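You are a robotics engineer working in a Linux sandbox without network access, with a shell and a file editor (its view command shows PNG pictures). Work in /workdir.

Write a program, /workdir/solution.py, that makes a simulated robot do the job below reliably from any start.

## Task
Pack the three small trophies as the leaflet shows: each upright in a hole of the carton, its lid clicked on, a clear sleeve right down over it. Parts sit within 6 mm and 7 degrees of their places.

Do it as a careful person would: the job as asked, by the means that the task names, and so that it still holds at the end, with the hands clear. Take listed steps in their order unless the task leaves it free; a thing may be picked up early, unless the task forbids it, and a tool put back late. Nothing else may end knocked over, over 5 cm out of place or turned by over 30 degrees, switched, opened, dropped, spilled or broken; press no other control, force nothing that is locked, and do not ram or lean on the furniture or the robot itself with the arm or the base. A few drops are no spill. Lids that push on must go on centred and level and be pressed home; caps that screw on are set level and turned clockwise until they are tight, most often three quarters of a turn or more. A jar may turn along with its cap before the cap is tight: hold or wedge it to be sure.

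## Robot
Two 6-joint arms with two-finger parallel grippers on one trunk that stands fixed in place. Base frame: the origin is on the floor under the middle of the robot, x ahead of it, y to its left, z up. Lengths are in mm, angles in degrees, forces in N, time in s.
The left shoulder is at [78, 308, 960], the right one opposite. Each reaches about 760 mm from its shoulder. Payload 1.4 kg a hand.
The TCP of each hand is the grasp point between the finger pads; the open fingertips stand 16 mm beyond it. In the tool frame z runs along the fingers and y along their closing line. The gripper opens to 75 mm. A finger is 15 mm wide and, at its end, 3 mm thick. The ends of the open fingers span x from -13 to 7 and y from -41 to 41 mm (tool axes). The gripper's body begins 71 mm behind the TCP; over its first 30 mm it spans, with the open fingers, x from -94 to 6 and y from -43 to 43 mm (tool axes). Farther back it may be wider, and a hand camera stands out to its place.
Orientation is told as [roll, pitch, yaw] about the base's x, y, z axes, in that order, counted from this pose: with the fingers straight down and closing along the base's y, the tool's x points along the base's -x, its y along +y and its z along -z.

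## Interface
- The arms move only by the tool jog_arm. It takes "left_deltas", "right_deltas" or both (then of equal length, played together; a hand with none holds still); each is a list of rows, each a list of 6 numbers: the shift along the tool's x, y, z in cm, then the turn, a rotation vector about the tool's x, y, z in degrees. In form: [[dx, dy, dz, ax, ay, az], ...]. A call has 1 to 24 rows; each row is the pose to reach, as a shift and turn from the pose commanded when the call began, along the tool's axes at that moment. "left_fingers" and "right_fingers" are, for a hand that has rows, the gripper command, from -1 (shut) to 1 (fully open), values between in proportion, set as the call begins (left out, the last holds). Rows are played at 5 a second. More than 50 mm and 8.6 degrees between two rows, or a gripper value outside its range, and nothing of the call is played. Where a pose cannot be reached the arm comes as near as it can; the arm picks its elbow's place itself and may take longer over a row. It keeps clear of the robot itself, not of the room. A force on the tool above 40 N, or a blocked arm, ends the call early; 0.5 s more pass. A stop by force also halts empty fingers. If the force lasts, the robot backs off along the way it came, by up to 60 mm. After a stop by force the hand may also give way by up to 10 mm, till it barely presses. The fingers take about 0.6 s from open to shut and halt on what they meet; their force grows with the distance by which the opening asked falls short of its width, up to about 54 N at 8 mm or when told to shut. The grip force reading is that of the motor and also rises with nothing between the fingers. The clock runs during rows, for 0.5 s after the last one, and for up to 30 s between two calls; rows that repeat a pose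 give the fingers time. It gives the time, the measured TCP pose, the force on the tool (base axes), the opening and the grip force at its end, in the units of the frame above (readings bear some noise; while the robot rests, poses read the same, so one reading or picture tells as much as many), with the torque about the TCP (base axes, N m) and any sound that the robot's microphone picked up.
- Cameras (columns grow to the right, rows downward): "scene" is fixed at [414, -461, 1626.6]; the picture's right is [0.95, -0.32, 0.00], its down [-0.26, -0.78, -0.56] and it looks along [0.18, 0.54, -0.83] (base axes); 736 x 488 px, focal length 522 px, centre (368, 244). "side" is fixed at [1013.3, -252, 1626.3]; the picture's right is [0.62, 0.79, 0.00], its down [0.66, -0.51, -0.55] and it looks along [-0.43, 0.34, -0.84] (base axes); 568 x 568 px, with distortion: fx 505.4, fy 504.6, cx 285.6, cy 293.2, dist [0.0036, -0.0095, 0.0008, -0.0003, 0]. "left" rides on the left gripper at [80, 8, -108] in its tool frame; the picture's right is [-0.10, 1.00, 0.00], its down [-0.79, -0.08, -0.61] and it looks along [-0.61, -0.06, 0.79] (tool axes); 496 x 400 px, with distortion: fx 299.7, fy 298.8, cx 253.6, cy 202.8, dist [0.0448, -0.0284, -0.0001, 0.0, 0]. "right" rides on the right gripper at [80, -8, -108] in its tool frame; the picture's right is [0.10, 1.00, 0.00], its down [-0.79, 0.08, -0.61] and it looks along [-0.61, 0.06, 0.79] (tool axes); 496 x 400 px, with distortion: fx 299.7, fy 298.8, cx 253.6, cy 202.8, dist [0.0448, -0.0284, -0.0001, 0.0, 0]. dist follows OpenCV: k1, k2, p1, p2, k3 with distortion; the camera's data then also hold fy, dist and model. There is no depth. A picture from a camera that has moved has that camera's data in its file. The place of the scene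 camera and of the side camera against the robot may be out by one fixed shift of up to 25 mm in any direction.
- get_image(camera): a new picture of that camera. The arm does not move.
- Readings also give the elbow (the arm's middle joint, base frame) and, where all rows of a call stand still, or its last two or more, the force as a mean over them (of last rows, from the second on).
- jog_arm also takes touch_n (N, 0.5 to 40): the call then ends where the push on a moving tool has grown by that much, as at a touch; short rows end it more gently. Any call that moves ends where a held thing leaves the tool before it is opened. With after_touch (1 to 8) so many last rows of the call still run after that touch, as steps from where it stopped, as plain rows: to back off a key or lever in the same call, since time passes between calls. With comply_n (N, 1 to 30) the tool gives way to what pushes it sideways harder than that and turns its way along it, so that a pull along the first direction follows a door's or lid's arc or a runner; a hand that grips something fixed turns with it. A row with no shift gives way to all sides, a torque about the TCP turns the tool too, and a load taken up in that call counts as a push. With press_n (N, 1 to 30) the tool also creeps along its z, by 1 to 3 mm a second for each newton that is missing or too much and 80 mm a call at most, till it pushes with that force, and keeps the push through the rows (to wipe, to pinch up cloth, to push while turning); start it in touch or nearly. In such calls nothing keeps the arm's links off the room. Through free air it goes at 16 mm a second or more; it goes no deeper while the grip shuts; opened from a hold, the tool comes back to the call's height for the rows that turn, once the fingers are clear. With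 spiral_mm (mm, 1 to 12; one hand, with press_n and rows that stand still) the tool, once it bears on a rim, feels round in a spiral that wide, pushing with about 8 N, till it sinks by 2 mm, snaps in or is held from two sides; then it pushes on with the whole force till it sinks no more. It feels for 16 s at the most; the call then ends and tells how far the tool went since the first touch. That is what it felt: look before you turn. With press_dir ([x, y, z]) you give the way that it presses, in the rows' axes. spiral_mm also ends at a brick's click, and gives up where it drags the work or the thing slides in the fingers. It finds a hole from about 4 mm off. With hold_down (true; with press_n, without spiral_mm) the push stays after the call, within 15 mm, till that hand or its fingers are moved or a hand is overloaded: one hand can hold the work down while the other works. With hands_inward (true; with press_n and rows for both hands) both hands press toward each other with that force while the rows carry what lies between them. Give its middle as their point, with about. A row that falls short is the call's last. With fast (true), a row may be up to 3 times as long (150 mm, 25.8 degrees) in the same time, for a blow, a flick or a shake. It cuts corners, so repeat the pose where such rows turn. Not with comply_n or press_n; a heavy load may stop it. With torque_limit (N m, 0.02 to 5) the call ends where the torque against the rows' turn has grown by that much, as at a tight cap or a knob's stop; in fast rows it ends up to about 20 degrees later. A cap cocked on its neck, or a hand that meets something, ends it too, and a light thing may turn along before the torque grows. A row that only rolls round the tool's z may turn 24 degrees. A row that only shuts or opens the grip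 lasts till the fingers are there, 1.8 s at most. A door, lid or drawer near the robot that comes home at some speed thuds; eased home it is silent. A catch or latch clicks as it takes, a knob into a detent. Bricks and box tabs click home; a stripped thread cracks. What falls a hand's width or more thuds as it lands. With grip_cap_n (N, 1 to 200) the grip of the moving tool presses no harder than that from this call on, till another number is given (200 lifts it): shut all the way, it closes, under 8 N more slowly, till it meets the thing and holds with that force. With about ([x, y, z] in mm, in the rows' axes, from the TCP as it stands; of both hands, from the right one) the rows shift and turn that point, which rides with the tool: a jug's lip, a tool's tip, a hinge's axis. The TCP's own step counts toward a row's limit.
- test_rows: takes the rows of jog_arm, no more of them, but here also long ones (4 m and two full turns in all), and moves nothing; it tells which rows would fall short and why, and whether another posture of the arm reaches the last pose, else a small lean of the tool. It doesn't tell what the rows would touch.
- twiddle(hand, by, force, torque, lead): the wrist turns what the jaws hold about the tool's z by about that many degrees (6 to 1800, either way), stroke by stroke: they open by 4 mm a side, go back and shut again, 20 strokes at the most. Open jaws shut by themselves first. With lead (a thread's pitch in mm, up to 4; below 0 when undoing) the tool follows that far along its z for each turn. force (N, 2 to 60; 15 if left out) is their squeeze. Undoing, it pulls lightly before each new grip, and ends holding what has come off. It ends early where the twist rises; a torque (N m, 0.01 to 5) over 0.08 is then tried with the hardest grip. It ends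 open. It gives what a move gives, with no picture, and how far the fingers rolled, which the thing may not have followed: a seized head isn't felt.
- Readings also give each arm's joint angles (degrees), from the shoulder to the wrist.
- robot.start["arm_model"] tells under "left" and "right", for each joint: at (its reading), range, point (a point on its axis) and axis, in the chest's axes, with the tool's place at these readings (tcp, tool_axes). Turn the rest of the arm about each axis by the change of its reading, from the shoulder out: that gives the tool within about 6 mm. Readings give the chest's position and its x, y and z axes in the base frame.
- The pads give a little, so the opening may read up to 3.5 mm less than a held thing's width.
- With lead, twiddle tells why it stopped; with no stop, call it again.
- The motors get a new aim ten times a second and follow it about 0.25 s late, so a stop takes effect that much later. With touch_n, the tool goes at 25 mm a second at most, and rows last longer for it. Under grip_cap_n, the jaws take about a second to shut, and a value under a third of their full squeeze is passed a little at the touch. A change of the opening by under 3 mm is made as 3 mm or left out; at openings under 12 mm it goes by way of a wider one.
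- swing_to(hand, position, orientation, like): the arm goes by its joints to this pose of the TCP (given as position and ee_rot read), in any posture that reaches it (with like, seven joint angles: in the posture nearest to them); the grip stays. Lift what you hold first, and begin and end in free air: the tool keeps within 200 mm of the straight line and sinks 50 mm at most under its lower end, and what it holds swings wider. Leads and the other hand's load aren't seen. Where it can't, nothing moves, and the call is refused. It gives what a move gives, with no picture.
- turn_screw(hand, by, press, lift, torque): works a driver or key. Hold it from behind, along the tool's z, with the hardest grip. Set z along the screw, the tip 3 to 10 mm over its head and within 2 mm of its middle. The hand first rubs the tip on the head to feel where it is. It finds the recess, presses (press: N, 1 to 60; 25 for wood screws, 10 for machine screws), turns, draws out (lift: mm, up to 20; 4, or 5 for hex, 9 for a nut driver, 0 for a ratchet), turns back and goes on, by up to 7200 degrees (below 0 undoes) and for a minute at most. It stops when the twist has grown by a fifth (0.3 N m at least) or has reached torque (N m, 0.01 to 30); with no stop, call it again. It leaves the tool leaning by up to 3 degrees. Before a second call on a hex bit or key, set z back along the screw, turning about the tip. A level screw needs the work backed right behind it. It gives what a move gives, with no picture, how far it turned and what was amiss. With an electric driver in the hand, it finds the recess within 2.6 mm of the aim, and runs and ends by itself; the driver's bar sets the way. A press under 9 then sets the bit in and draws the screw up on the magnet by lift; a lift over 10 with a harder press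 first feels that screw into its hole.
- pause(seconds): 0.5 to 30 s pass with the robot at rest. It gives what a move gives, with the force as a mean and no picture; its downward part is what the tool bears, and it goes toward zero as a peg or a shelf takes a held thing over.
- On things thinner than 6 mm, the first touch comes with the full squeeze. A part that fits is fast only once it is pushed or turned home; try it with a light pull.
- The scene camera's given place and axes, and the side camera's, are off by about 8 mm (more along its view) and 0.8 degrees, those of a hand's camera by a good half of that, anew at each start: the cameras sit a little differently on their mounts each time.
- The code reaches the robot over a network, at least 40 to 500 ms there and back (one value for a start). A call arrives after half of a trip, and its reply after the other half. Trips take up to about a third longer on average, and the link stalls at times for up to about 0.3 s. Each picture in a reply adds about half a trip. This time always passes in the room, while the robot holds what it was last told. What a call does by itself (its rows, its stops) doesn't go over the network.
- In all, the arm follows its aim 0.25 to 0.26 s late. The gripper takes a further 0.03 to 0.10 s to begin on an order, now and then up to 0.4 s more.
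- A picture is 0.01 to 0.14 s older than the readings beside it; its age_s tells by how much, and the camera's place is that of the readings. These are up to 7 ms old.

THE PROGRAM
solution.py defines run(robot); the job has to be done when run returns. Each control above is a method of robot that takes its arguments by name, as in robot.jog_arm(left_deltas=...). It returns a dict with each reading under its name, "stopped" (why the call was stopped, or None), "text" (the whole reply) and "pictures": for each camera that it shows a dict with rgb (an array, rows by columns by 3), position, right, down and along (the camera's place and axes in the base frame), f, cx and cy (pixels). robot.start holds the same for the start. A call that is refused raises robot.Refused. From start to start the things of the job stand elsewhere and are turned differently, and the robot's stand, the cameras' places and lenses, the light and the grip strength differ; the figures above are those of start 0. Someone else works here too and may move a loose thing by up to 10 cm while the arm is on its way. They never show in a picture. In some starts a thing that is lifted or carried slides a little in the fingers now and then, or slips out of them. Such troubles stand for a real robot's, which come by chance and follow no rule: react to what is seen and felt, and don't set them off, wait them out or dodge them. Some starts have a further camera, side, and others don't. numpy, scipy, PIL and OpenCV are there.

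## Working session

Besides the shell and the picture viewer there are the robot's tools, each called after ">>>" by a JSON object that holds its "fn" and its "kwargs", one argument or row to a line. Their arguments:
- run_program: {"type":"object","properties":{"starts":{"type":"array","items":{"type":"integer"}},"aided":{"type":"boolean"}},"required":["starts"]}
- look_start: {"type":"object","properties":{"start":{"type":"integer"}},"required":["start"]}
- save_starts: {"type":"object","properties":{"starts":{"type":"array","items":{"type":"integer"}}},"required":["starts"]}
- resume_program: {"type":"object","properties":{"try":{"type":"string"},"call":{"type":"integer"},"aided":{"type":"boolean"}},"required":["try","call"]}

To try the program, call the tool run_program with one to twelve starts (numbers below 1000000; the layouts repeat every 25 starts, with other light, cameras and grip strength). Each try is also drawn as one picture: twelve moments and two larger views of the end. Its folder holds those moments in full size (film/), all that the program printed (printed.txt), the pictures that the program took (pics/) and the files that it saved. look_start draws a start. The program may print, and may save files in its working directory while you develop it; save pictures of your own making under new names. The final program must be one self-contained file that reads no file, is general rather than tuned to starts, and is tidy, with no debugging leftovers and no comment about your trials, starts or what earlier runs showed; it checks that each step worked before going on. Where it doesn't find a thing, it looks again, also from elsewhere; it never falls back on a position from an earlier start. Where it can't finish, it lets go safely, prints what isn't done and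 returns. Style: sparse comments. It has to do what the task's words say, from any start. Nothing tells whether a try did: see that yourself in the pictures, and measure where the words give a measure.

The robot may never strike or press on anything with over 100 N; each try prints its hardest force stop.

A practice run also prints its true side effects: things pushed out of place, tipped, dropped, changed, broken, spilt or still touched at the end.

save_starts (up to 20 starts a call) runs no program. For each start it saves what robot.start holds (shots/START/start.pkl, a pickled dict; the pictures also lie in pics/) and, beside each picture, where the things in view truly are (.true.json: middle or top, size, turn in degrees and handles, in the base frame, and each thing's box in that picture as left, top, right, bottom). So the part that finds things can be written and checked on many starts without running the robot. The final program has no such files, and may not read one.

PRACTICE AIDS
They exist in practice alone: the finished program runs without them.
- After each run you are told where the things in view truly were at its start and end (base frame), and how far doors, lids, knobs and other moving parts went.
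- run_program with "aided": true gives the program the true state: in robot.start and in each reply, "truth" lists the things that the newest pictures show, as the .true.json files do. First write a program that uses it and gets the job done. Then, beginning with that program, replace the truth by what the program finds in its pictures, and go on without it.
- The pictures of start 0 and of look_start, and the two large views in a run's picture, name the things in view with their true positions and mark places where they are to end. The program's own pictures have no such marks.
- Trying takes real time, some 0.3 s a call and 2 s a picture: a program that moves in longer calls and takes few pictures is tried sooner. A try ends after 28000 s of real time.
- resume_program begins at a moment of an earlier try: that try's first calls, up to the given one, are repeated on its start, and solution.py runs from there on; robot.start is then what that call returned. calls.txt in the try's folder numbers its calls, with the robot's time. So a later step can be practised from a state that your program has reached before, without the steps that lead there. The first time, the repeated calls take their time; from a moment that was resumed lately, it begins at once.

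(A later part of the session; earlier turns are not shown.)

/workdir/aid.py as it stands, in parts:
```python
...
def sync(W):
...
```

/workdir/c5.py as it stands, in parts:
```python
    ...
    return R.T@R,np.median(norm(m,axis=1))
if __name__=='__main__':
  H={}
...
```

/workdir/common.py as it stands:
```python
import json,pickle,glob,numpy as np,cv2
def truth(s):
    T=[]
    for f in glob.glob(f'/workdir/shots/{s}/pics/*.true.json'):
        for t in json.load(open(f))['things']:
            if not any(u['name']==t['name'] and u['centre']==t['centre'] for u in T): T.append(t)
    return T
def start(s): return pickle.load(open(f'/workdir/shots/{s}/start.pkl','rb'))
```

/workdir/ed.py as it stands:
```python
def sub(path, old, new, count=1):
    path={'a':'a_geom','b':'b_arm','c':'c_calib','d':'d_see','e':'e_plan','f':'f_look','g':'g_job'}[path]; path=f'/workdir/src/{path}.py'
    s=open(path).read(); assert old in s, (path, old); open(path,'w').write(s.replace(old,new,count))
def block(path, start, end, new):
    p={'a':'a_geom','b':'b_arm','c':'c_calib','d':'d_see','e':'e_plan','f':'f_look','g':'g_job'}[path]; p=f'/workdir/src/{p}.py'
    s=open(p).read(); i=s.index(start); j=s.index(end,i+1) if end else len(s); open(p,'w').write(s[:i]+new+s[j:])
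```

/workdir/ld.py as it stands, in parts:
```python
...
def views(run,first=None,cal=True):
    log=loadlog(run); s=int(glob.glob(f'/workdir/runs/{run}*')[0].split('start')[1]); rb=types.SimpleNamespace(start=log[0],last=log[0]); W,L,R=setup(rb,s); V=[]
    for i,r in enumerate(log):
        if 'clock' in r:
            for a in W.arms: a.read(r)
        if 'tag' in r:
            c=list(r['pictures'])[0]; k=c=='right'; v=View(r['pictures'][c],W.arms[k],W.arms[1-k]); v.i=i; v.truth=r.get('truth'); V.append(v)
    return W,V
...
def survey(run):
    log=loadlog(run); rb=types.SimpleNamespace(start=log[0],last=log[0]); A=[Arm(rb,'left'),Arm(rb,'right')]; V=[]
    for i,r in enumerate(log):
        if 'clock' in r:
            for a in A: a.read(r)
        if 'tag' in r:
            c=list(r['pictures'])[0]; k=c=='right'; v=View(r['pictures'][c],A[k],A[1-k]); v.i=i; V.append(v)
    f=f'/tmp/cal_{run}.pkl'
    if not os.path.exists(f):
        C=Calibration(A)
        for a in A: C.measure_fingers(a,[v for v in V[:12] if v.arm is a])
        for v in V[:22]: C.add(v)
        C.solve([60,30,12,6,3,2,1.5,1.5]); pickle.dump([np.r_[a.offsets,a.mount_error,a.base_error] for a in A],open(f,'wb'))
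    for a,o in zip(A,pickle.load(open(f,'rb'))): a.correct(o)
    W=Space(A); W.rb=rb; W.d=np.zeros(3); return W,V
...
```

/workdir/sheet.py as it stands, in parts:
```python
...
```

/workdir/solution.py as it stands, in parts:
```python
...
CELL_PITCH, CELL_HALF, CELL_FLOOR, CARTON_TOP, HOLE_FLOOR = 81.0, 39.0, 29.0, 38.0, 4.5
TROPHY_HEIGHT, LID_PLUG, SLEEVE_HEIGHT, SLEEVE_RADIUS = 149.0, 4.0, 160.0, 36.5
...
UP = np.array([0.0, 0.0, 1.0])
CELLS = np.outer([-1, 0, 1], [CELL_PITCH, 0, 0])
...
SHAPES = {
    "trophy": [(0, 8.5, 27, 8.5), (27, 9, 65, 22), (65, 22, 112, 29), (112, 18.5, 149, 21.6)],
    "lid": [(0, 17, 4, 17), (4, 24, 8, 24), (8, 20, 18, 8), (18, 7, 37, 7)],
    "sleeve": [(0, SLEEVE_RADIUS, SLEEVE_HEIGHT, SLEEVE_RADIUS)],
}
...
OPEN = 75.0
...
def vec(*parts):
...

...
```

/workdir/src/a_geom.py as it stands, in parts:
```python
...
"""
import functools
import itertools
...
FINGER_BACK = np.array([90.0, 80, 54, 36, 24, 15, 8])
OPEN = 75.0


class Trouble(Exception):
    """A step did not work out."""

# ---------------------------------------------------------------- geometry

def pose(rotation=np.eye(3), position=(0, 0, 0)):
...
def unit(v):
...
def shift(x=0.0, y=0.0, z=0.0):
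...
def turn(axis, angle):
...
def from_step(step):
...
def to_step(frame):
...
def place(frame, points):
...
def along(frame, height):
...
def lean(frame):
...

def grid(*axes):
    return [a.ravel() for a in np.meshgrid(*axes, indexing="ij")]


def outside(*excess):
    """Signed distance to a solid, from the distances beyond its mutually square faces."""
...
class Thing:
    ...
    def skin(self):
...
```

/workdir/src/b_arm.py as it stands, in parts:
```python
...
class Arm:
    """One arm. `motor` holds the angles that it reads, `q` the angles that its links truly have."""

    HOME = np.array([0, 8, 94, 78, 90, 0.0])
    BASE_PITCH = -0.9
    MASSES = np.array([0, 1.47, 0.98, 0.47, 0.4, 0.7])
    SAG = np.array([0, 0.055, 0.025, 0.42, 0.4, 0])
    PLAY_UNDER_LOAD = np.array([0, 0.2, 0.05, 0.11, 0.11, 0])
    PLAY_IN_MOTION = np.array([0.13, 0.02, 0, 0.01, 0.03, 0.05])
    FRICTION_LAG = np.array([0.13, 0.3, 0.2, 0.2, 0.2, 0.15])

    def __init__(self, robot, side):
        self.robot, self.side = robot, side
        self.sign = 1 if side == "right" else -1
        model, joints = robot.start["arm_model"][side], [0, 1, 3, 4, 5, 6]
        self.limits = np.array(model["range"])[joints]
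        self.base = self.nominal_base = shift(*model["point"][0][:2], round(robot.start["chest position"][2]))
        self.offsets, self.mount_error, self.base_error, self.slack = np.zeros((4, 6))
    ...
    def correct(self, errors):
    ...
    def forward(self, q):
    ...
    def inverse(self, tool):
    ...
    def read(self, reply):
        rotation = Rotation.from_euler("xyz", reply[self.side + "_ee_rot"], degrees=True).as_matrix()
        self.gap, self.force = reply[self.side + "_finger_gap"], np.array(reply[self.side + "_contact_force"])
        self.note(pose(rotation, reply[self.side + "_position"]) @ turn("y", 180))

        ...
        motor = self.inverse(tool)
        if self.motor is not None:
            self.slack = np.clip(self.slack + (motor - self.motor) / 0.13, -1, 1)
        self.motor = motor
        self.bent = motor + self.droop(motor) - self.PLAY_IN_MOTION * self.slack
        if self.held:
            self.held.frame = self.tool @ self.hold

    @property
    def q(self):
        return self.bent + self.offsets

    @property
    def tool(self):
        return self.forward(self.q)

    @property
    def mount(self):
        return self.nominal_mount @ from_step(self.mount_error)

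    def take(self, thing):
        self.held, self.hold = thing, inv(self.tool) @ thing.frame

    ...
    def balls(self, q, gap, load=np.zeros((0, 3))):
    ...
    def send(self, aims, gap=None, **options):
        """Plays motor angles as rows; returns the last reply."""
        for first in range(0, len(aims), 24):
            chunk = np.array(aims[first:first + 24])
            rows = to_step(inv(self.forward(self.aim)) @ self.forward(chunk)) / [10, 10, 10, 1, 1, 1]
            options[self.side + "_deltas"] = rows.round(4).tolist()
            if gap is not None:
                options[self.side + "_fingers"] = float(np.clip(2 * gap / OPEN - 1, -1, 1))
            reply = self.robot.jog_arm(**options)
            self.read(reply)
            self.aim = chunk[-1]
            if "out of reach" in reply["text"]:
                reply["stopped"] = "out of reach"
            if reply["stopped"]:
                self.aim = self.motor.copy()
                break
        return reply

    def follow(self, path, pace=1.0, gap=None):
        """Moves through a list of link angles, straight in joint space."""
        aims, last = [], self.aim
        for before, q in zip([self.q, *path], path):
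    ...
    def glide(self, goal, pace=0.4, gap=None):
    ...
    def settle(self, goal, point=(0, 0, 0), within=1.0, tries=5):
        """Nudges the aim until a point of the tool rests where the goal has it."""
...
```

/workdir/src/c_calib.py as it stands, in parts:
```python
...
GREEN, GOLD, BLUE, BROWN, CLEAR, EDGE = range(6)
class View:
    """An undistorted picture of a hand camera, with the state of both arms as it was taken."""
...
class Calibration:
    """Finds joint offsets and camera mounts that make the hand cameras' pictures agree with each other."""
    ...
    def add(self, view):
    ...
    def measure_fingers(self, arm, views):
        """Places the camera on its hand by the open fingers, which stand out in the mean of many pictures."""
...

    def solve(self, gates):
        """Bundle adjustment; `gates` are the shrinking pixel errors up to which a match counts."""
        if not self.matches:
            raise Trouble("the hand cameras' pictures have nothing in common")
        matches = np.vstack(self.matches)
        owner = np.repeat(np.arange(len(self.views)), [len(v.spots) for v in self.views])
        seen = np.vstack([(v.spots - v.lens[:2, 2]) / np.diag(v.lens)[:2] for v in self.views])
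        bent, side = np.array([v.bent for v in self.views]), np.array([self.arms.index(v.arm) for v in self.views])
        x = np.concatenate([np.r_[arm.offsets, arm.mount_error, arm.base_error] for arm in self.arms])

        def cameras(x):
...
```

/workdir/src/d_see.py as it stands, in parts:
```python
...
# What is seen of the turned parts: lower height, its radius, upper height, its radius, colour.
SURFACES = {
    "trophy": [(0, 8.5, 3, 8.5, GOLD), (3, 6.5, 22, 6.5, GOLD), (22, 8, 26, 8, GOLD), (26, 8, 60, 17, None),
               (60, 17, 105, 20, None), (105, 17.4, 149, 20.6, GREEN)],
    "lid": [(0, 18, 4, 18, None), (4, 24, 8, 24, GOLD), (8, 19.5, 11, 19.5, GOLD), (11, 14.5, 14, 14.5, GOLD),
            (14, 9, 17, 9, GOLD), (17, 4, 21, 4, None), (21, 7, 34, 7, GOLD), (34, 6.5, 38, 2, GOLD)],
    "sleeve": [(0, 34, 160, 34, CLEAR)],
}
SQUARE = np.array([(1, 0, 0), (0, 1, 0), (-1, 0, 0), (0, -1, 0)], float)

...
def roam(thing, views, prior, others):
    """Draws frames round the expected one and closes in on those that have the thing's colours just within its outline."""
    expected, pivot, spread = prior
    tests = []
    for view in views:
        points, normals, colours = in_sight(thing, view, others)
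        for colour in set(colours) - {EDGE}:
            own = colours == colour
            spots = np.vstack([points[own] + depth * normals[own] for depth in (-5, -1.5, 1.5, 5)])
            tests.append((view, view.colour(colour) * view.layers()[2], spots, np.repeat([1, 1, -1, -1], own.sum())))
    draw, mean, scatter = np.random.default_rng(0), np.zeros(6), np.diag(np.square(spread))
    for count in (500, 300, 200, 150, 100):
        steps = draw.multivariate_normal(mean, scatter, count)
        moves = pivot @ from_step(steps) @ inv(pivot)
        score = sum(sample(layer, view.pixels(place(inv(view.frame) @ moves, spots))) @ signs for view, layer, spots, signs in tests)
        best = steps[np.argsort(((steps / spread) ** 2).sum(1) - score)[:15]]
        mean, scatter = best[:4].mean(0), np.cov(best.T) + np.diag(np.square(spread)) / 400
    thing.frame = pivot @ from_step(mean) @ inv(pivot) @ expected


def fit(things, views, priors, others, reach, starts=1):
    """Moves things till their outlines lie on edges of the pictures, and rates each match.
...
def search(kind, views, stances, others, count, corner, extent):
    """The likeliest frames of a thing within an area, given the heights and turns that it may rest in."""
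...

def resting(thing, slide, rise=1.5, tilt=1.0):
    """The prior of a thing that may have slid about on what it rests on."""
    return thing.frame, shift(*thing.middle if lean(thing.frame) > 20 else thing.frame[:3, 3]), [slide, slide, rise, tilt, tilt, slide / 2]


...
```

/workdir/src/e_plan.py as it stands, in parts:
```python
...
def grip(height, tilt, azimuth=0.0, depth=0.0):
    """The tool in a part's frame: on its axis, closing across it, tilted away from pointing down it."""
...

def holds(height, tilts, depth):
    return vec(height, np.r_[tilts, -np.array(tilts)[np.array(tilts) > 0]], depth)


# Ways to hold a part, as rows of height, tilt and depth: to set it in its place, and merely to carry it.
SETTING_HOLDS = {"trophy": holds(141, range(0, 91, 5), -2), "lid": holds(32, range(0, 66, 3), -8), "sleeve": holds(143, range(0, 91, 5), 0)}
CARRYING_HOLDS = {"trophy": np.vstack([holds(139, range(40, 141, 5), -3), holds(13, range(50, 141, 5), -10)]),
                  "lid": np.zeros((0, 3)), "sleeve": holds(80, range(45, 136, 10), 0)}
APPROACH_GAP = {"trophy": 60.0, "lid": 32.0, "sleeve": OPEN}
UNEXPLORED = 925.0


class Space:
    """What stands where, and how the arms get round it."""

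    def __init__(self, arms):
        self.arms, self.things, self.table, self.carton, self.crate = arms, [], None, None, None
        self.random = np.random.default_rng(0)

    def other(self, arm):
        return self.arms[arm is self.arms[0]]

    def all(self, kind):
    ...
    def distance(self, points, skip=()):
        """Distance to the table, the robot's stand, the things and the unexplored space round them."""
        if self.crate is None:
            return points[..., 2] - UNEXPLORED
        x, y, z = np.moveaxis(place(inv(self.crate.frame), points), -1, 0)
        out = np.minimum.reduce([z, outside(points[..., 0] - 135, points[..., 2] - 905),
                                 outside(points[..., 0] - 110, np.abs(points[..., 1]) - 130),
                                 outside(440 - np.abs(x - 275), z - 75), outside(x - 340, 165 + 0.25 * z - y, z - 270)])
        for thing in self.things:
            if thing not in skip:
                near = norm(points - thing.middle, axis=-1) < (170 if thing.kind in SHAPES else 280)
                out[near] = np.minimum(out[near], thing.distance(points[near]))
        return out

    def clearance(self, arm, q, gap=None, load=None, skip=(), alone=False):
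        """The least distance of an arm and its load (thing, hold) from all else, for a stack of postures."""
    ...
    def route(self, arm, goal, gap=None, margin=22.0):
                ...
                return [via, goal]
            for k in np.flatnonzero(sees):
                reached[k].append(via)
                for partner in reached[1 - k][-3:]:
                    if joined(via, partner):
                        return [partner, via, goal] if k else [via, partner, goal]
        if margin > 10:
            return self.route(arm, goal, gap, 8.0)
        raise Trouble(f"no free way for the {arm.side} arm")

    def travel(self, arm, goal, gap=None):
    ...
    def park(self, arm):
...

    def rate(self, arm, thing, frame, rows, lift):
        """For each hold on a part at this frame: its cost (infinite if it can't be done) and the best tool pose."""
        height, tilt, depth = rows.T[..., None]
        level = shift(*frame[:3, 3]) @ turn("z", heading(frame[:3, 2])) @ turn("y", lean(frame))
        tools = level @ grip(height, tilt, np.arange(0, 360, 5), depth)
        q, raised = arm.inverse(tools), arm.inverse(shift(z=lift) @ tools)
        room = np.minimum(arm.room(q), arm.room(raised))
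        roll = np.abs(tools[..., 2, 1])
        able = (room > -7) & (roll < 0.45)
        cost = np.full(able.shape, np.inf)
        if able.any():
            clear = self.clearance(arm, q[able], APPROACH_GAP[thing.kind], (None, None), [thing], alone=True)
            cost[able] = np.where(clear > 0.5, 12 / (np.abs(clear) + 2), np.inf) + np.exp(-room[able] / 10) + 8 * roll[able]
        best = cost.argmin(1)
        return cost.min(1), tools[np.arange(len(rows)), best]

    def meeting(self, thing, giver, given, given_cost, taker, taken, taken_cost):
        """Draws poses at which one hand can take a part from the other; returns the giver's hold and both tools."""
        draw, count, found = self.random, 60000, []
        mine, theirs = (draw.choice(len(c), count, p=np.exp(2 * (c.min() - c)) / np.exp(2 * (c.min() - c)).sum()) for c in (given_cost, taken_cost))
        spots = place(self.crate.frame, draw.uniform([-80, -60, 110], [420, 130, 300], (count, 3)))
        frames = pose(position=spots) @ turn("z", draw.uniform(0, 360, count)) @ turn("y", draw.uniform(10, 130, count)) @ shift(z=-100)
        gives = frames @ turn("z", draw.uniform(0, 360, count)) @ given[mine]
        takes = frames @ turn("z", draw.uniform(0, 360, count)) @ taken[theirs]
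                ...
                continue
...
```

View /workdir/v.png

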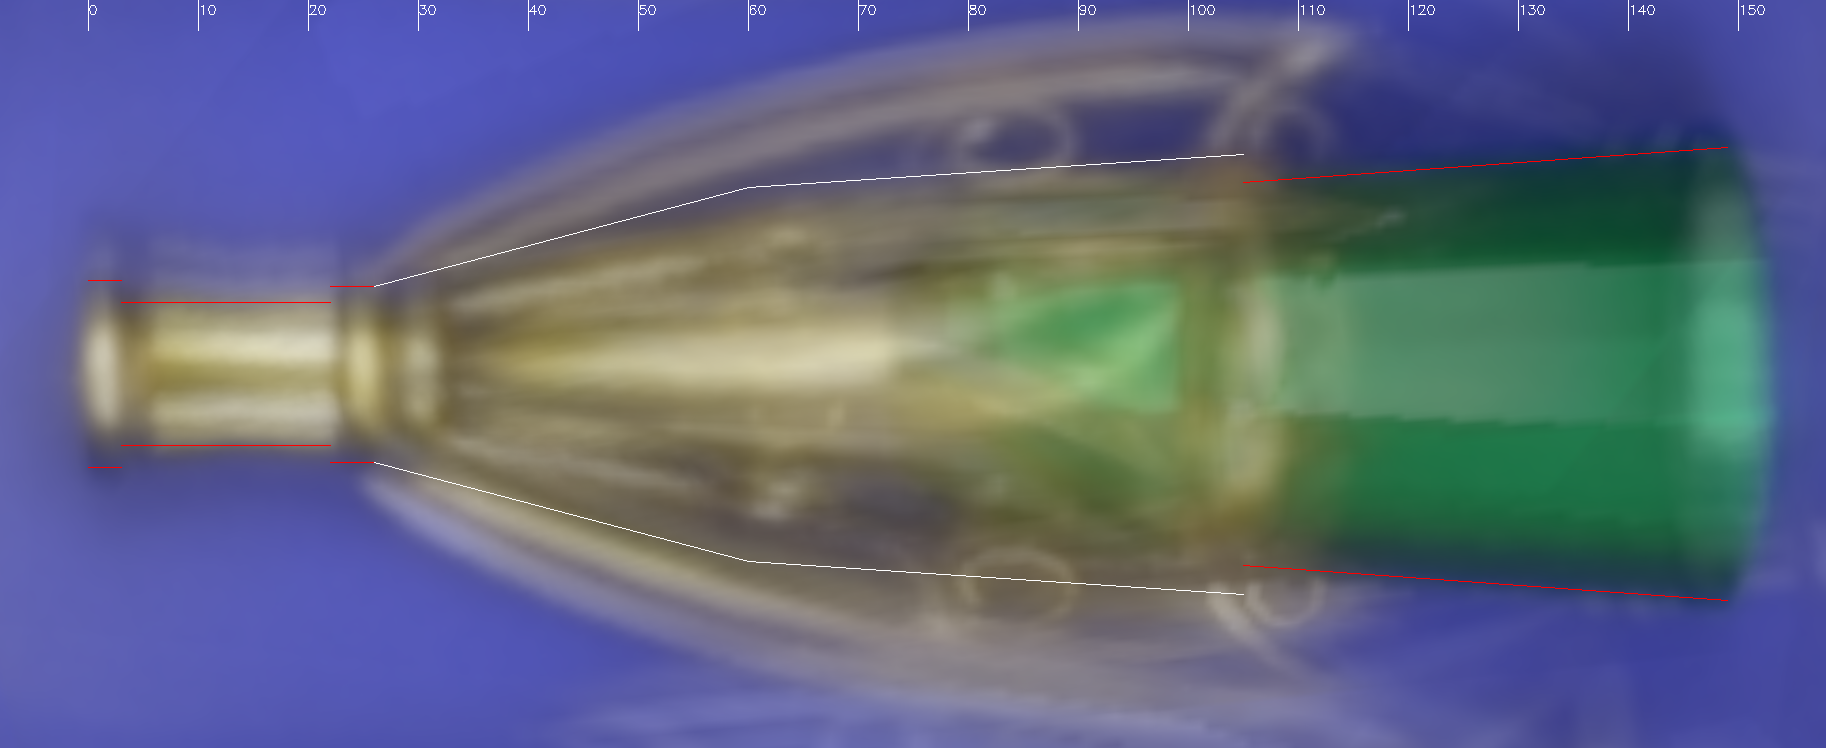

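```bash
cd /workdir && python3 - <<'EOF'
from ed import *
block('d','SURFACES = {','SQUARE =','''SURFACES = {
    "trophy": [(0, 8, 3, 8, GOLD), (3, 6.5, 23, 6.5, GOLD), (23, 8, 60, 17, None), (60, 17, 108, 20, None), (108, 18, 149, 21.2, GREEN)],
    "lid": [(0, 18, 4, 18, None), (4, 24, 8.5, 24, GOLD), (8.5, 19.5, 11.5, 19.5, GOLD), (11.5, 14.5, 14.5, 14.5, GOLD),
            (14.5, 9, 17.5, 9, GOLD), (17.5, 4, 21, 4, None), (21, 7, 33.5, 7, GOLD), (33.5, 6.5, 37.5, 2, GOLD)],
    "sleeve": [(0, 34.6, 160, 34.6, CLEAR)],
}
''')
block('d','def resting(',None,'''def resting(thing, slide, rise=1.5):
    """The prior of a thing that may have slid about on what it rests on."""
    tilt = 2.0 if thing.kind == "trophy" or lean(thing.frame) > 20 else 0.5
    return thing.frame, shift(*thing.middle if lean(thing.frame) > 20 else thing.frame[:3, 3]), [slide, slide, rise, tilt, tilt, slide / 2]


def gripped(arm, slack=0.6):
    """The prior of a held thing, which may have slid and swung between the pads."""
    return arm.held.frame, arm.tool @ shift(z=6), [4, slack, 4, 1.5, 6, 1.5]


def locate(thing, views, prior, others, reach=8):
    roam(thing, views, prior, others)
    fit([thing], views, [prior], others, reach, 20)
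    fit([thing], views, [prior], others, 4)
''')
sub('d','''    draw, mean, scatter =''','''    if not tests:
        return
    draw, mean, scatter =''')
sub('a','''    @property
    def middle(self):''','''    @property
    def evidence(self):
        """How far its last match with the pictures exceeds chance; from 1 on, it counts as seen."""
        return (self.match - CHANCE_MATCH[self.kind]) * min(self.seen / 6, np.sqrt(self.seen))

    @property
    def middle(self):''')
sub('a','OPEN = 75.0\n','''OPEN = 75.0
CHANCE_MATCH = {"crate": 0.5, "carton": 0.22, "trophy": 0.16, "lid": 0.16, "sleeve": 0.15}
''')
sub('a','''def grid(''','''def moved_onto(frame, goal):
    """The frame brought onto the goal's origin and axis by the least turn."""
    hinge = np.cross(frame[:3, 2], goal[:3, 2])
    swing = Rotation.from_rotvec(unit(hinge) * np.arctan2(norm(hinge), frame[:3, 2] @ goal[:3, 2]))
    return pose(swing.as_matrix() @ frame[:3, :3], goal[:3, 3])


def grid(''')
sub('b','''            if reply["stopped"]:
                self.aim = self.motor.copy()
                break
''','''            if reply["stopped"]:
                self.aim = self.motor.copy()
            if self.held and (self.gap < 6 or "left the tool" in str(reply["stopped"])):
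                lost, self.held = self.held, None
                raise Trouble(f"a {lost.kind} slipped from the {self.side} hand")
            if reply["stopped"]:
                break
''')
block('e','def holds(','class Space','''def holds(height, tilts, depth):
    return grip(height, np.unique(np.r_[tilts, -np.array(tilts)]), 0, depth)


# Ways to hold a part: to set it in its place, and merely to carry it.
SETTING_HOLDS = {"trophy": holds(141, range(0, 91, 5), -2), "lid": holds(32, range(0, 66, 3), -8), "sleeve": holds(143, range(0, 91, 5), 0)}
CARRYING_HOLDS = {"trophy": np.vstack([holds(139, range(95, 141, 5), -3), holds(13, range(50, 141, 5), -10)]),
                  "lid": np.zeros((0, 4, 4)), "sleeve": holds(80, range(45, 136, 10), 0)}
APPROACH_GAP = {"trophy": 60.0, "lid": 32.0, "sleeve": OPEN}
APPROACH, UNEXPLORED = 50.0, 925.0


''')
sub('e','self.arms, self.things, self.table, self.carton, self.crate = arms, [], None, None, None','self.arms, self.things, self.bench = arms, [], None')
sub('e','if self.crate is None:','if self.bench is None:')
sub('e','place(inv(self.crate.frame), points)','place(inv(self.bench), points)')
sub('e','''outside(440 - np.abs(x - 275), z - 75), outside(x - 340, 165 + 0.25 * z - y, z - 270)])''','''outside(np.minimum(440 - np.abs(x - 275), 165 - y), z - 75),
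                                 outside(x + 270, z - 220), outside(x - 340, 165 + 0.25 * z - y, z - 270)])''')
block('e','    def rate(','    def meeting(','''    def rate(self, arm, thing, frame, grips, lift, straight=1.0):
        """For each hold on a part at this frame: its cost (infinite if it can't be done) and the best tool pose."""
        tools = frame @ turn("z", np.arange(0, 360, 4)) @ grips[:, None]
        q = arm.inverse(tools)
        room = np.minimum.reduce([arm.room(q), arm.room(arm.inverse(shift(z=lift) @ tools)), arm.room(arm.inverse(tools @ shift(z=-APPROACH)))])
        roll = np.abs(tools[..., 2, 1])
        cost = np.exp(-np.abs(room) / 10) + 8 * roll + straight * np.abs(q[..., 4] - 90) / 80
        able = (room > 0) & (roll < 0.45)
        cost[~able] = np.inf
        if able.any():
            clear = self.clearance(arm, q[able], APPROACH_GAP[thing.kind], (None, None), [thing], alone=True)
            cost[able] += np.where(clear > 0.5, 12 / (np.abs(clear) + 2), np.inf)
        return cost.min(1), tools[np.arange(len(grips)), cost.argmin(1)]

''')
block('e','    def meeting(',None,'''    def meeting(self, giver, grips, costs):
        """The poses of both tools at which the other hand can take the giver's part by one of these holds."""
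        draw, count, found = self.random, 60000, []
        taker, part, given = self.other(giver), giver.held, inv(giver.hold)
        liking = np.exp(2 * (costs.min() - costs))
        chosen = draw.choice(len(costs), count, p=liking / liking.sum())
        spots = draw.uniform([-80, -100, 110], [420, 130, 300], (count, 3))
        frames = self.bench @ pose(position=spots) @ turn("z", draw.uniform(0, 360, count)) @ turn("y", draw.uniform(10, 130, count)) @ shift(z=-100)
        gives, takes = frames @ turn("z", draw.uniform(0, 360, count)) @ given, frames @ turn("z", draw.uniform(0, 360, count)) @ grips[chosen]
        room = np.minimum(giver.room(giver.inverse(gives)), taker.room(taker.inverse(takes)))
        cost = np.where(room > 5, costs[chosen] + 2 * np.exp(-np.abs(room) / 15) + spots[:, 2] / 200, np.inf)
        gap = APPROACH_GAP[part.kind]
        for i in np.argsort(cost)[:min(150, np.isfinite(cost).sum())]:
            giving, taking = giver.inverse(gives[i] @ shift(z=[0, -APPROACH])), taker.inverse(takes[i] @ shift(z=[0, -APPROACH]))
            if min(giver.room(giving).min(), taker.room(taking).min()) < 0:
                continue
            points, radii = taker.balls(taking, gap)
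            apart = min((giver.distance(points, q, gap) - radii).min() for q in giving)
            if apart > 10 and min(self.clearance(giver, giving, gap, alone=True).min(),
                                  self.clearance(taker, taking, gap, skip=[part], alone=True).min()) > 18:
                found.append((cost[i] + 25 / apart, i))
        if not found:
            raise Trouble(f"the hands find no way to pass the {part.kind}")
        return gives[min(found)[1]], takes[min(found)[1]]
''')
EOF
cat > src/f_look.py <<'EOF'


# ---------------------------------------------------------------- keeping track

PARTS = ("trophy", "lid", "sleeve")
WAYS = turn("z", np.arange(0, 360, 3))
# How each thing may rest on the bench: as it is supplied, then as it may lie after a fall.
STANCES = {
    "crate": [(shift(z=np.arange(-40, 41, 10))[:, None] @ WAYS[np.r_[-30:30]]).reshape(-1, 4, 4)],
    "carton": [WAYS[np.r_[-30:30]]],
    "trophy": [shift(z=27) @ WAYS @ turn("y", 85.5) @ shift(z=-128)],
    "lid": [shift(z=[3]), shift(z=[CELL_FLOOR]), shift(z=20) @ WAYS[::6] @ turn("y", 123) @ shift(z=-8)],
    "sleeve": [shift(z=[3]), shift(z=SLEEVE_RADIUS) @ WAYS[:60] @ turn("y", 90) @ shift(z=-SLEEVE_HEIGHT / 2)],
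}
SWEEP = np.array([(0, 100, 60, 105, -20), (18, 85, 72, 75, 40), (-14, 100, 58, 90, 0), (24, 76, 70, 110, -50), (14, 84, 46, 80, 20)])
SWEEP_TURNS = {"left": np.array([-55, -25, 0, 25, 45]), "right": np.array([-15, 0, 18, 35, 52])}


class Scene(Space):
    """Finds the things with the hand cameras. The bench frame is where the crate first stood, x along the table."""

    def __init__(self, robot):
        super().__init__([Arm(robot, "left"), Arm(robot, "right")])
        self.robot, self.calibration, self.last_view = robot, Calibration(self.arms), {}
        self.carton, self.clicked = None, set()

    def picture(self, arm):
        self.last_view[arm] = View(self.robot.get_image(camera=arm.side)["pictures"][arm.side], arm, self.other(arm))
        return self.last_view[arm]

    def placed(self, kind, cell):
        return next((t for t in self.all(kind) if t.cell == cell), None)

    def seat(self, kind, cell):
        if kind == "lid":
            return self.placed("trophy", cell).frame @ shift(z=TROPHY_HEIGHT - LID_PLUG)
        return self.carton.frame @ shift(CELLS[cell, 0], 0, HOLE_FLOOR if kind == "trophy" else CELL_FLOOR)

    def open_cells(self, kind):
        below = PARTS[:PARTS.index(kind)]
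        return [cell for cell in range(3) if all(self.placed(k, cell) for k in below) and not self.placed(kind, cell)]

    def seated(self, part, cell):
        off = inv(self.seat(part.kind, cell)) @ part.frame
        return norm(off[:2, 3]) < 5 and abs(off[2, 3]) < 5 and lean(off) < 5

    def explore(self):
        """Calibrates the arms on pictures from high above the table, and finds the bench by the crate."""
        views = []
        for more in (0, 12, -12):
            for arm in self.arms:
                self.park(arm)
            for arm in self.arms:
                for q in np.c_[SWEEP_TURNS[arm.side] + more, SWEEP]:
                    self.travel(arm, q, OPEN)
                    views.append(self.picture(arm))
                self.park(arm)
                views.append(self.picture(arm))
                self.calibration.measure_fingers(arm, views[-6:])
            self.calibration.solve(views[-12:], [60, 30, 12, 6, 3, 2])
            self.things = self.seek("crate", views, 1, [], [], shift(60, 800, 740) @ turn("z", -90), (1500, 900))
            if self.things:
                self.bench = moved_onto(self.things[0].frame, shift(*self.things[0].frame[:3, 3]))
                return
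        raise Trouble("the crate is nowhere to be seen")

    def look_round(self, widely):
        """Pictures of each stretch of the bench from several sides, taken with the free hands."""
        stretches = [(vec(*grid([-100, 0, 100], [-70, 0, 70]), 25), 280), (vec(*grid([190, 300, 410], [-70, 30]), 40), 280),
                     (vec(*grid([490, 600], [-130, -20, 90], [15, 160])), 380)]
        views, eyes, free = [], [[], [], []], [arm for arm in self.arms if not arm.held]
        for arm in free:
            self.park(arm)
        for arm in free:
            for k in [0, 0, 1, 1, 2] if arm.side == "left" else [2, 2, 2, 1, 1, 0]:
                points, distance = stretches[k]
                points = place(self.bench, points + widely * self.random.normal(0, [50, 70, 0], points.shape))
                parts = [t for t in self.things if t.kind in PARTS]
                q = self.viewpoint(self.last_view[arm], points, distance + 60 * widely, 65, eyes[k], parts)
                if q is not None:
                    with contextlib.suppress(NoWay):
                        self.travel(arm, q, OPEN)
                        views.append(self.picture(arm))
                        eyes[k].append(views[-1].frame[:3, 3])
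            self.park(arm)
        if len(views) < 2:
            raise Trouble("no free view of the bench")
        return views

    def seek(self, kind, views, count, guesses, known, corner, extent):
        """Up to `count` things of a kind, at the guessed frames or anywhere in an area."""
        found, tried = [], []
        for stances in STANCES[kind]:
            if len(found) >= count:
                break
            for frame in guesses + search(kind, views, stances, known, 2 * count + 1, corner, extent):
                tried.append(Thing(kind, frame))
                locate(tried[-1], views, resting(tried[-1], 8, 3 if kind in PARTS else 8), known, 16 if kind == "crate" else 8)
            found, guesses = [], []
            for thing in sorted(tried, key=lambda t: -t.evidence):
                core = np.array([thing.frame[:3, 3], thing.middle, 2 * thing.middle - thing.frame[:3, 3]])
                if thing.evidence > 1 and all(t.distance(core).min() > 3 for t in found + known if t.kind == kind):
                    found.append(thing)
        return found[:count]

    def survey(self, widely=False):
        """Looks round and finds all things anew, but for those in hand and the trophies with their lids on."""
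        views = self.look_round(widely)
        if self.carton is None:
            self.calibration.solve(views, [12, 6, 3, 2, 1.5, 1.5])
        area, held = (self.bench @ shift(-250, -270), (970, 470)), [arm.held for arm in self.arms if arm.held]
        known = self.seek("crate", views, 1, [t.frame for t in self.all("crate")], held, *area) or self.all("crate")
        cartons = self.seek("carton", views, 1, [t.frame for t in self.all("carton")], [t for t in self.things if t is not self.carton], *area)
        if not cartons:
            raise Trouble("the carton is nowhere to be seen")
        done = [t for t in self.things if t.cell in self.clicked and t.kind != "sleeve"]
        for thing in done:
            thing.frame = cartons[0].frame @ inv(self.carton.frame) @ thing.frame
        loose = [t for t in self.things if t.cell is None and t not in held]
        self.carton, self.things = cartons[0], known + cartons + held + done
        for kind in PARTS:
            cells = self.open_cells(kind)
            guesses = [self.seat(kind, cell) for cell in cells] + [t.frame for t in loose if t.kind == kind]
            for part in self.seek(kind, views, 3 - len(self.all(kind)), guesses, self.things, *area):
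                part.cell = next((cell for cell in cells if kind != "lid" and self.seated(part, cell)), None)
                self.things.append(part)

    def track(self, arms, things, priors):
        """Measures things afresh, as seen from the first arm; returns how far they lie from where they were thought."""
        views, before = [self.picture(arm) for arm in arms], [thing.frame for thing in things]
        for thing, prior in zip(things, priors):
            locate(thing, views, prior, self.things)
        fit(things, views, priors, self.things, 4)
        missing = [thing.kind for thing in things if thing.evidence < 1]
        for thing, frame in zip(things, before):
            if missing:
                thing.frame = frame
            elif thing is self.carton:
                for part in (t for t in self.things if t.cell is not None and t not in things):
                    part.frame = thing.frame @ inv(frame) @ part.frame
        if missing:
            raise Trouble(f"the {missing[0]} is not where it was")
        return max(norm(thing.middle - Thing(thing.kind, frame).middle) for thing, frame in zip(things, before))
EOF
cat > src/g_job.py <<'EOF'


# ---------------------------------------------------------------- the job

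GRIP_FORCE = {"trophy": 25, "lid": 200, "sleeve": 10}
LIFT = {"trophy": 70, "lid": 40, "sleeve": 40}
# Heights over its seat at which a part is lined up; from ENTRY on, the seat guides it.
STOPS = {"trophy": (50, 28), "lid": (28, 12), "sleeve": (178, 102, 22)}
ENTRY = {"trophy": 15, "lid": 3, "sleeve": 7}


class Job(Scene):
    def grasp(self, arm, part, tool):
        """Takes a part from where it rests, or from the other hand."""
        other, gap = self.other(arm), APPROACH_GAP[part.kind]
        hold = inv(tool) @ part.frame
        for _ in range(4):
            self.travel(arm, arm.inverse(part.frame @ inv(hold) @ shift(z=-APPROACH)), gap)
            eyes, prior = ([arm, other], gripped(other, 2)) if other.held is part else ([arm], resting(part, 6))
            if self.track(eyes, [part], [prior]) < 6:
                break
        else:
            raise Trouble(f"the {part.kind} does not keep still")
        tool = part.frame @ inv(hold)
        for back in (APPROACH / 2, 0):
            arm.glide(tool @ shift(z=-back))
            arm.settle(tool @ shift(z=-back), within=1.3, tries=2)
        arm.send([arm.aim], 0, grip_cap_n=GRIP_FORCE[part.kind])
        height = (inv(hold) @ shift(z=5))[2, 3]
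        if abs(arm.gap - 2 * np.interp(height, *np.reshape(SHAPES[part.kind], (-1, 2)).T)) > 6:
            self.let_go(arm, gap)
            raise Trouble(f"the {arm.side} hand missed the {part.kind}")
        hold = inv(arm.tool) @ part.frame @ shift(z=height)
        centred = shift(*hold[:3, 3] * [1, 0, 1]) @ turn("y", np.degrees(np.arctan2(hold[0, 2], hold[2, 2])))
        part.frame = arm.tool @ moved_onto(hold, centred) @ shift(z=-height)
        arm.take(part)

    def let_go(self, arm, gap):
        arm.held = None
        arm.send([arm.aim], gap)
        arm.glide(arm.tool @ shift(z=-APPROACH))

    def setting_costs(self, arm, part, cell, grips):
        return self.rate(arm, part, self.seat(part.kind, cell), grips, STOPS[part.kind][0], 6 if part.kind == "lid" else 1)

    def next_cell(self, kind):
        """The cell that would be hardest to get at once the others are filled."""
        ghosts = {cell: Thing(kind, self.seat(kind, cell)) for cell in self.open_cells(kind)}
        self.things += ghosts.values()
        costs = {cell: min(self.setting_costs(arm, ghost, cell, SETTING_HOLDS[kind])[0].min() for arm in self.arms) for cell, ghost in ghosts.items()}
        del self.things[-len(ghosts):]
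        return max(costs, key=costs.get)

    def fetch(self, parts, cell):
        """Picks up the part that takes the least trouble to get to the cell."""
        kind, options = parts[0].kind, []
        setting = SETTING_HOLDS[kind]
        grips = np.vstack([setting, CARRYING_HOLDS[kind]])
        for part in parts:
            sets = {arm: self.setting_costs(arm, part, cell, setting)[0] for arm in self.arms}
            lift = STOPS[kind][0] if self.over_carton(part) else LIFT[kind]
            for arm in self.arms:
                # A part held by its top has to change hands twice, one held low once; the last resort is to put it down on the way.
                onward = np.where(at_top(kind, grips), sets[arm].min() + 6, sets[self.other(arm)].min() + 3)
                onward = np.minimum(onward + 99 * (kind == "lid"), 15)
                onward[:len(setting)] = np.minimum(onward[:len(setting)], sets[arm])
                costs, tools = self.rate(arm, part, part.frame, grips, lift)
                costs += onward + self.random.uniform(0, 0.2, len(grips))
                options.append((costs.min(), arm, part, tools[costs.argmin()], lift))
        cost, arm, part, tool, lift = min(options, key=lambda option: option[0])
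        if cost == np.inf:
            raise Trouble(f"no {kind} can be reached")
        self.park(self.other(arm))
        self.grasp(arm, part, tool)
        arm.glide(shift(z=lift) @ arm.tool)

    def over_carton(self, part):
        return (np.abs(place(inv(self.carton.frame), part.middle)[0, :2]) < [135, 55]).all()

    def hand_over(self, giver, cell):
        taker, part = self.other(giver), giver.held
        if at_top(part.kind, inv(giver.hold)):
            grips = CARRYING_HOLDS[part.kind][~at_top(part.kind, CARRYING_HOLDS[part.kind])]
            costs = np.abs(grips[:, 2, 2])
        else:
            grips = SETTING_HOLDS[part.kind]
            costs = self.setting_costs(taker, part, cell, grips)[0]
        gives, takes = self.meeting(giver, grips, costs)
        self.park(taker)
        self.travel(giver, giver.inverse(gives))
        self.grasp(taker, part, giver.tool @ inv(gives) @ takes)
        self.let_go(giver, min(giver.gap + 22, OPEN))
        self.park(giver)

    def put_down(self, arm):
        """Lays the held part on a free spot, if it can be where the other hand reaches it."""
        part, options = arm.held, []
        stance = STANCES[part.kind][0][0]
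        for x, y, yaw in self.random.uniform([180, -90, 0], [400, 130, 360], (60, 3)):
            frame = self.bench @ shift(x, y, -7 if part.kind == "trophy" else -4) @ turn("z", yaw) @ stance
            if self.distance(place(frame, part.skin()) * [1, 1, 0] + along(self.bench, 30) * UP, [part]).min() > 20:
                costs, tools = self.rate(arm, part, frame, inv(arm.hold)[None], 60)
                again = self.rate(self.other(arm), part, frame, SETTING_HOLDS[part.kind], 60)[0].min()
                options.append((costs[0] + min(again, 10), tools[0]))
        cost, tool = min(options, key=lambda option: option[0], default=(np.inf, None))
        if cost == np.inf:
            raise Trouble(f"no room to put the {part.kind} down")
        self.park(self.other(arm))
        self.travel(arm, arm.inverse(shift(z=60) @ tool))
        arm.glide(tool)
        self.let_go(arm, APPROACH_GAP[part.kind])

    def line_up(self, arm, cell, base, height, within):
        """Brings the held part over its seat, as both cameras see them; returns the tool's pose at the seat."""
        part = arm.held
        for _ in range(5):
            self.track([arm, self.other(arm)], [part, base], [gripped(arm), resting(base, 4)])
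            seat = self.seat(part.kind, cell)
            goal, off = moved_onto(part.frame, seat) @ inv(arm.hold), inv(seat) @ part.frame
            if norm(off[:2, 3]) < within and lean(off) < 2 * within:
                return goal
            if norm(off[:2, 3]) > 4 or lean(off) > 2:
                arm.glide(shift(z=height) @ goal)
            arm.settle(shift(z=height) @ goal, arm.hold[:3, 3], 0.7)
        raise Trouble(f"the {part.kind} will not line up")

    def lower(self, arm, cell, base):
        part = arm.held
        stops, entry = STOPS[part.kind], ENTRY[part.kind]
        for height, lower in zip(stops, stops[1:]):
            arm.glide(shift(z=lower) @ self.line_up(arm, cell, base, height, 3))
        goal = self.line_up(arm, cell, base, stops[-1], 1.2)
        for height in np.linspace(stops[-1], entry, 5)[1:]:
            arm.settle(shift(z=height) @ goal, arm.hold[:3, 3], 0.7, 1)
        if (inv(self.seat(part.kind, cell)) @ part.frame)[2, 3] > entry + 4:
            raise Trouble(f"the {part.kind} does not go in")
        if part.kind == "lid":
            if not arm.press(part.frame[:3, 3], 22):
                raise Trouble("the lid does not click")
            self.clicked.add(cell)
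            part.frame = moved_onto(part.frame, self.seat("lid", cell))
        else:
            arm.glide(shift(z=-1) @ goal, 0.2)
            self.track([arm, self.other(arm)], [part, base], [gripped(arm), resting(base, 4)])
            if not self.seated(part, cell):
                raise Trouble(f"the {part.kind} does not go right down")

    def set_in(self, arm, cell, tool):
        """Sets the held part in its place while the other hand watches."""
        part, watcher = arm.held, self.other(arm)
        base, hover = self.placed("trophy", cell) if part.kind == "lid" else self.carton, shift(z=STOPS[part.kind][0]) @ tool
        self.park(watcher)
        self.travel(arm, arm.inverse(hover))
        heights, radius, distance, elevation = {"trophy": ((35, 70), 25, 200, 45), "lid": ((-15, 25), 22, 160, 30), "sleeve": ((15, 25, 160), 36, 260, 35)}[part.kind]
        points = place(self.seat(part.kind, cell), np.vstack([radius * SQUARE + z * UP for z in heights]))
        busy = arm.inverse(np.array([shift(z=STOPS[part.kind][-1]) @ tool, hover, tool, tool @ shift(z=-APPROACH)]))
        own = [part] + [t for t in self.things if t.cell == cell]
        q = self.viewpoint(self.last_view[watcher], points, distance, elevation, [(tool @ arm.mount)[:3, 3]], own, busy)
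        if q is not None:
            self.travel(watcher, q, OPEN)
        try:
            self.lower(arm, cell, base)
        except Trouble:
            arm.glide(shift(z=max(hover[2, 3] - arm.tool[2, 3], 5)) @ arm.tool)
            raise
        part.cell = cell
        self.let_go(arm, APPROACH_GAP[part.kind])
        self.track([arm, watcher], [part, base], [resting(part, 3, 5), resting(base, 3)])
        if not self.seated(part, cell):
            self.clicked -= {cell} if part.kind == "lid" else set()
            raise Trouble(f"the {part.kind} did not stay in its place")

    def advance(self, kind):
        """Takes the next step toward having one more part of a kind in its place."""
        cell, arm = self.next_cell(kind), next((arm for arm in self.arms if arm.held), None)
        if arm is None:
            parts = [part for part in self.all(kind) if part.cell is None]
            if not parts:
                raise Trouble(f"a {kind} is nowhere to be seen")
            return self.fetch([part for part in parts if self.over_carton(part)] or parts, cell)
        part = arm.held
        if part.kind != kind:
            return self.put_down(arm)
        costs, tools = self.setting_costs(arm, part, cell, inv(arm.hold)[None])
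        if costs[0] < np.inf:
            return self.set_in(arm, cell, tools[0])
        last = arm if at_top(kind, inv(arm.hold)) else self.other(arm)
        if kind != "lid" and self.setting_costs(last, part, cell, SETTING_HOLDS[kind])[0].min() < np.inf:
            return self.hand_over(arm, cell)
        return self.put_down(arm)

    def pack(self):
        self.explore()
        troubles, in_a_row, fresh = 0, 0, False
        for _ in range(70):
            try:
                if not fresh:
                    self.survey(widely=in_a_row > 1)
                    fresh = True
                kind = next((kind for kind in PARTS if self.open_cells(kind)), None)
                if kind is None:
                    return
                self.advance(kind)
                in_a_row = 0
            except Trouble as trouble:
                print(f"Trying again: {trouble}.")
                troubles, in_a_row, fresh = troubles + 1, in_a_row + 1, False
                if troubles > MOST_TROUBLES or in_a_row > 4:
                    break
        raise Trouble("too much went wrong")

    def withdraw(self):
        for arm in sorted(self.arms, key=lambda arm: arm.held is not None):
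            with contextlib.suppress(Trouble):
                if arm.held:
                    self.put_down(arm)
                self.park(arm)


MOST_TROUBLES = 20


def run(robot):
    job = Job(robot)
    try:
        job.pack()
    except (Trouble, robot.Refused) as trouble:
        print(f"Giving up: {trouble}.")
    job.withdraw()
    missing = [f"{kind} in cell {cell + 1}" for kind in PARTS for cell in range(3) if not job.placed(kind, cell)]
    print("Not done: " + ", ".join(missing) + "." if missing else "All three trophies are packed.")
EOF
python3 - <<'EOF'
from ed import *
sub('a','import functools','import contextlib\nimport functools')
sub('a','''# ---------------------------------------------------------------- geometry''','''class NoWay(Trouble):
    """An arm has no free way to its goal."""


# ---------------------------------------------------------------- geometry''')
sub('e','raise Trouble(f"no free way','raise NoWay(f"no free way')
sub('e','''

class Space:''','''

def at_top(kind, grips):
    return grips[..., 2, 3] > 0.7 * SHAPES[kind][-1][2]


class Space:''')
sub('c','''    def solve(self, gates):
        """Bundle adjustment; `gates` are the shrinking pixel errors up to which a match counts."""
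''','''    def solve(self, new_views, gates):
        """Bundle adjustment; `gates` are the shrinking pixel errors up to which a match counts."""
        for view in new_views:
            self.add(view)
''')
sub('b','''    FRICTION_LAG =''','''    STIFFNESS = np.array([80, 80, 80, 10, 10, 10])
    FRICTION_LAG =''')
s=open('src/b_arm.py').read().rstrip('\n')
s+='''

    def press(self, point, most):
        """Pushes straight down at a point, harder and harder, till something snaps; then eases off."""
        start, level, trim = self.forward(self.motor), self.motor, np.zeros(6)
        axes, at = self.axes(self.q)
        give = np.degrees((axes * np.cross((point - at) / 1000, -UP)).sum(1) / self.STIFFNESS)

        def push(force):
            nonlocal level, trim
            reply = self.send(list(np.linspace(self.aim, level + (give + trim) * force, 3)[1:]))
            level = self.inverse(shift(z=(self.forward(self.motor) - start)[2, 3]) @ start)
            trim = trim + 0.7 * (level - self.motor) / max(force, 8)
            return bool(reply.get("heard"))

        for force in range(2, most + 1, 2):
            snapped = push(force)
            if snapped or norm((self.forward(self.motor) - start)[:3, 3] / [4, 4, 14]) > 1:
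                break
        for share in (0.6, 0.3, 0.05):
            snapped |= push(share * force)
        return snapped


'''
open('src/b_arm.py','w').write(s)
EOF
cat > fake.py <<'EOF'
# offline planning test on saved starts: kinematic robot, truth instead of pictures
exec(open('ld.py').read())
import common, traceback
class Fake:
    class Refused(Exception): pass
    def __init__(s,n):
        s.start=dict(common.start(n)); s.start['truth']=common.truth(n); s.last=s.start; s.st=dict(s.start); s.t=0
    def jog_arm(s,**k):
        for a in s.job.arms:
            if a.side+'_deltas' in k:
                R=np.array(k[a.side+'_deltas'])*[10,10,10,1,1,1]; F=from_step(np.vstack([np.zeros(6),R])); d=to_step(inv(F[:-1])@F[1:])
                if norm(d[:,:3],axis=1).max()>50 or norm(d[:,3:],axis=1).max()>8.6: raise s.Refused('row too long')
                T=a.forward(a.aim)@F[-1]@turn('y',180); s.t+=len(R)*.2+.8
                s.st[a.side+'_position']=T[:3,3]; s.st[a.side+'_ee_rot']=Rotation.from_matrix(T[:3,:3]).as_euler('xyz',degrees=True)
                if a.side+'_fingers' in k:
                    g=(k[a.side+'_fingers']+1)*37.5
                    if g==0:
                        p=along(a.tool,5); t=min([t for t in s.job.things if t.kind in SHAPES],key=lambda t:t.distance(p[None])[0]); g=2*np.interp(place(inv(t.frame),p)[0,2],*np.reshape(SHAPES[t.kind],(-1,2)).T)
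                    s.st[a.side+'_finger_gap']=g
        return dict(s.st,text='',stopped=None,heard='snap')
class FJ(Job):
    def picture(s,arm):
        T=arm.forward(arm.motor)@arm.nominal_mount; p=dict(s.robot.start['pictures'][arm.side],right=T[:3,0],down=T[:3,1],along=T[:3,2],position=T[:3,3])
        s.last_view[arm]=View(p,arm,s.other(arm)); return s.last_view[arm]
    def explore(s):
        for a in s.arms: a.correct(np.r_[s.random.normal(0,[.3,.7,.7,2,2,2]),np.zeros(12)]); a.read(s.robot.start); a.aim=a.motor.copy()
        for a in s.arms: s.park(a)
        for a in s.arms:
            for q in np.c_[SWEEP_TURNS[a.side],SWEEP]: s.travel(a,q,OPEN)
            s.park(a); s.picture(a)
        s.rb=s.robot; s.d=np.zeros(3); sync(s); s.bench=s.crate.frame; s.out=[str([len(s.all(k)) for k in PARTS]).replace('[3, 3, 3]','')]
    def survey(s,widely=False):
        for a in s.arms:
            if not a.held: s.park(a)
    def track(s,*a): return 0
    def grasp(s,arm,part,tool):
        h=inv(part.frame)@tool; s.out.append(f'{part.kind[0]}{arm.side[0].upper()}{"^" if at_top(part.kind,h) else "_"}{(180-lean(h))*np.sign(-h[2,0]):.0f}'); super().grasp(arm,part,tool)
    def set_in(s,arm,cell,tool):
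        c=s.clearance(arm,arm.inverse(tool)[None],APPROACH_GAP[arm.held.kind],(None,None),[arm.held],True)[0]; s.out[-1]+=f'>{cell}'+(f'(c{c:.0f})' if c<4 else ''); super().set_in(arm,cell,tool)
        w=s.other(arm); d=norm((w.tool@w.mount-tool)[:3,3])
        if d>330: s.out[-1]+=f'(w{d:.0f})'
    def viewpoint(s,*a):
        q=super().viewpoint(*a)
        if q is None: s.out.append('NOVIEW')
        return q
    def put_down(s,arm): s.out.append('PUT'); super().put_down(arm)
MOST_TROUBLES=3
if __name__=='__main__':
  for n in eval(sys.argv[1]):
    rb=Fake(n); J=rb.job=FJ(rb); J.random=np.random.default_rng(n); t0=time.time(); J.out=[]; print=lambda *a:J.out.append('!'+a[0][14:])
    try: J.pack()
    except Trouble as e: J.out.append('FAIL '+str(e))
    except Exception: traceback.print_exc()
    sys.stdout.write(f'{n} {" ".join(J.out)} {rb.t:.0f}s {time.time()-t0:.0f}\n'); sys.stdout.flush()
EOF
export OMP_NUM_THREADS=1 OPENBLAS_NUM_THREADS=1; python3 fake.py "[0,2,13,22]"
```

```text
0  tL^-50>1 tL_85 tR^60>2 tL_85 tR^65>0 !the trophy does not go right down.>0 !the trophy does not go right down.>0 !the trophy does not go right down.>0 !the trophy does not go right down. FAIL too much went wrong 245s 5
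2  tL^85>1 tL^-95 tR_-110 tL^30>2 tL^90 tR_90 tL^35>0 lL^42>2 lL^42>1 lL^51>0 sR^85>2 sL^55>1 sL^70>0 461s 14
13  tL^-55>0 tL^90>2 NOVIEW(w396) tL_85 tR^10>1 NOVIEW(w447) lR^24>0 lR^18>1 NOVIEW(w429) lR^27>2 NOVIEW(w494) sR^40>0 sR^40>1 sR^45>2 348s 11
22  tL^-55>1 NOVIEW(w559) tL_95 tR^50>0 tL_95 tR^45>2 lR^57>2 lR^54>1 !no lid can be reached. !no lid can be reached. !no lid can be reached. !no lid can be reached. FAIL too much went wrong 257s 5
```

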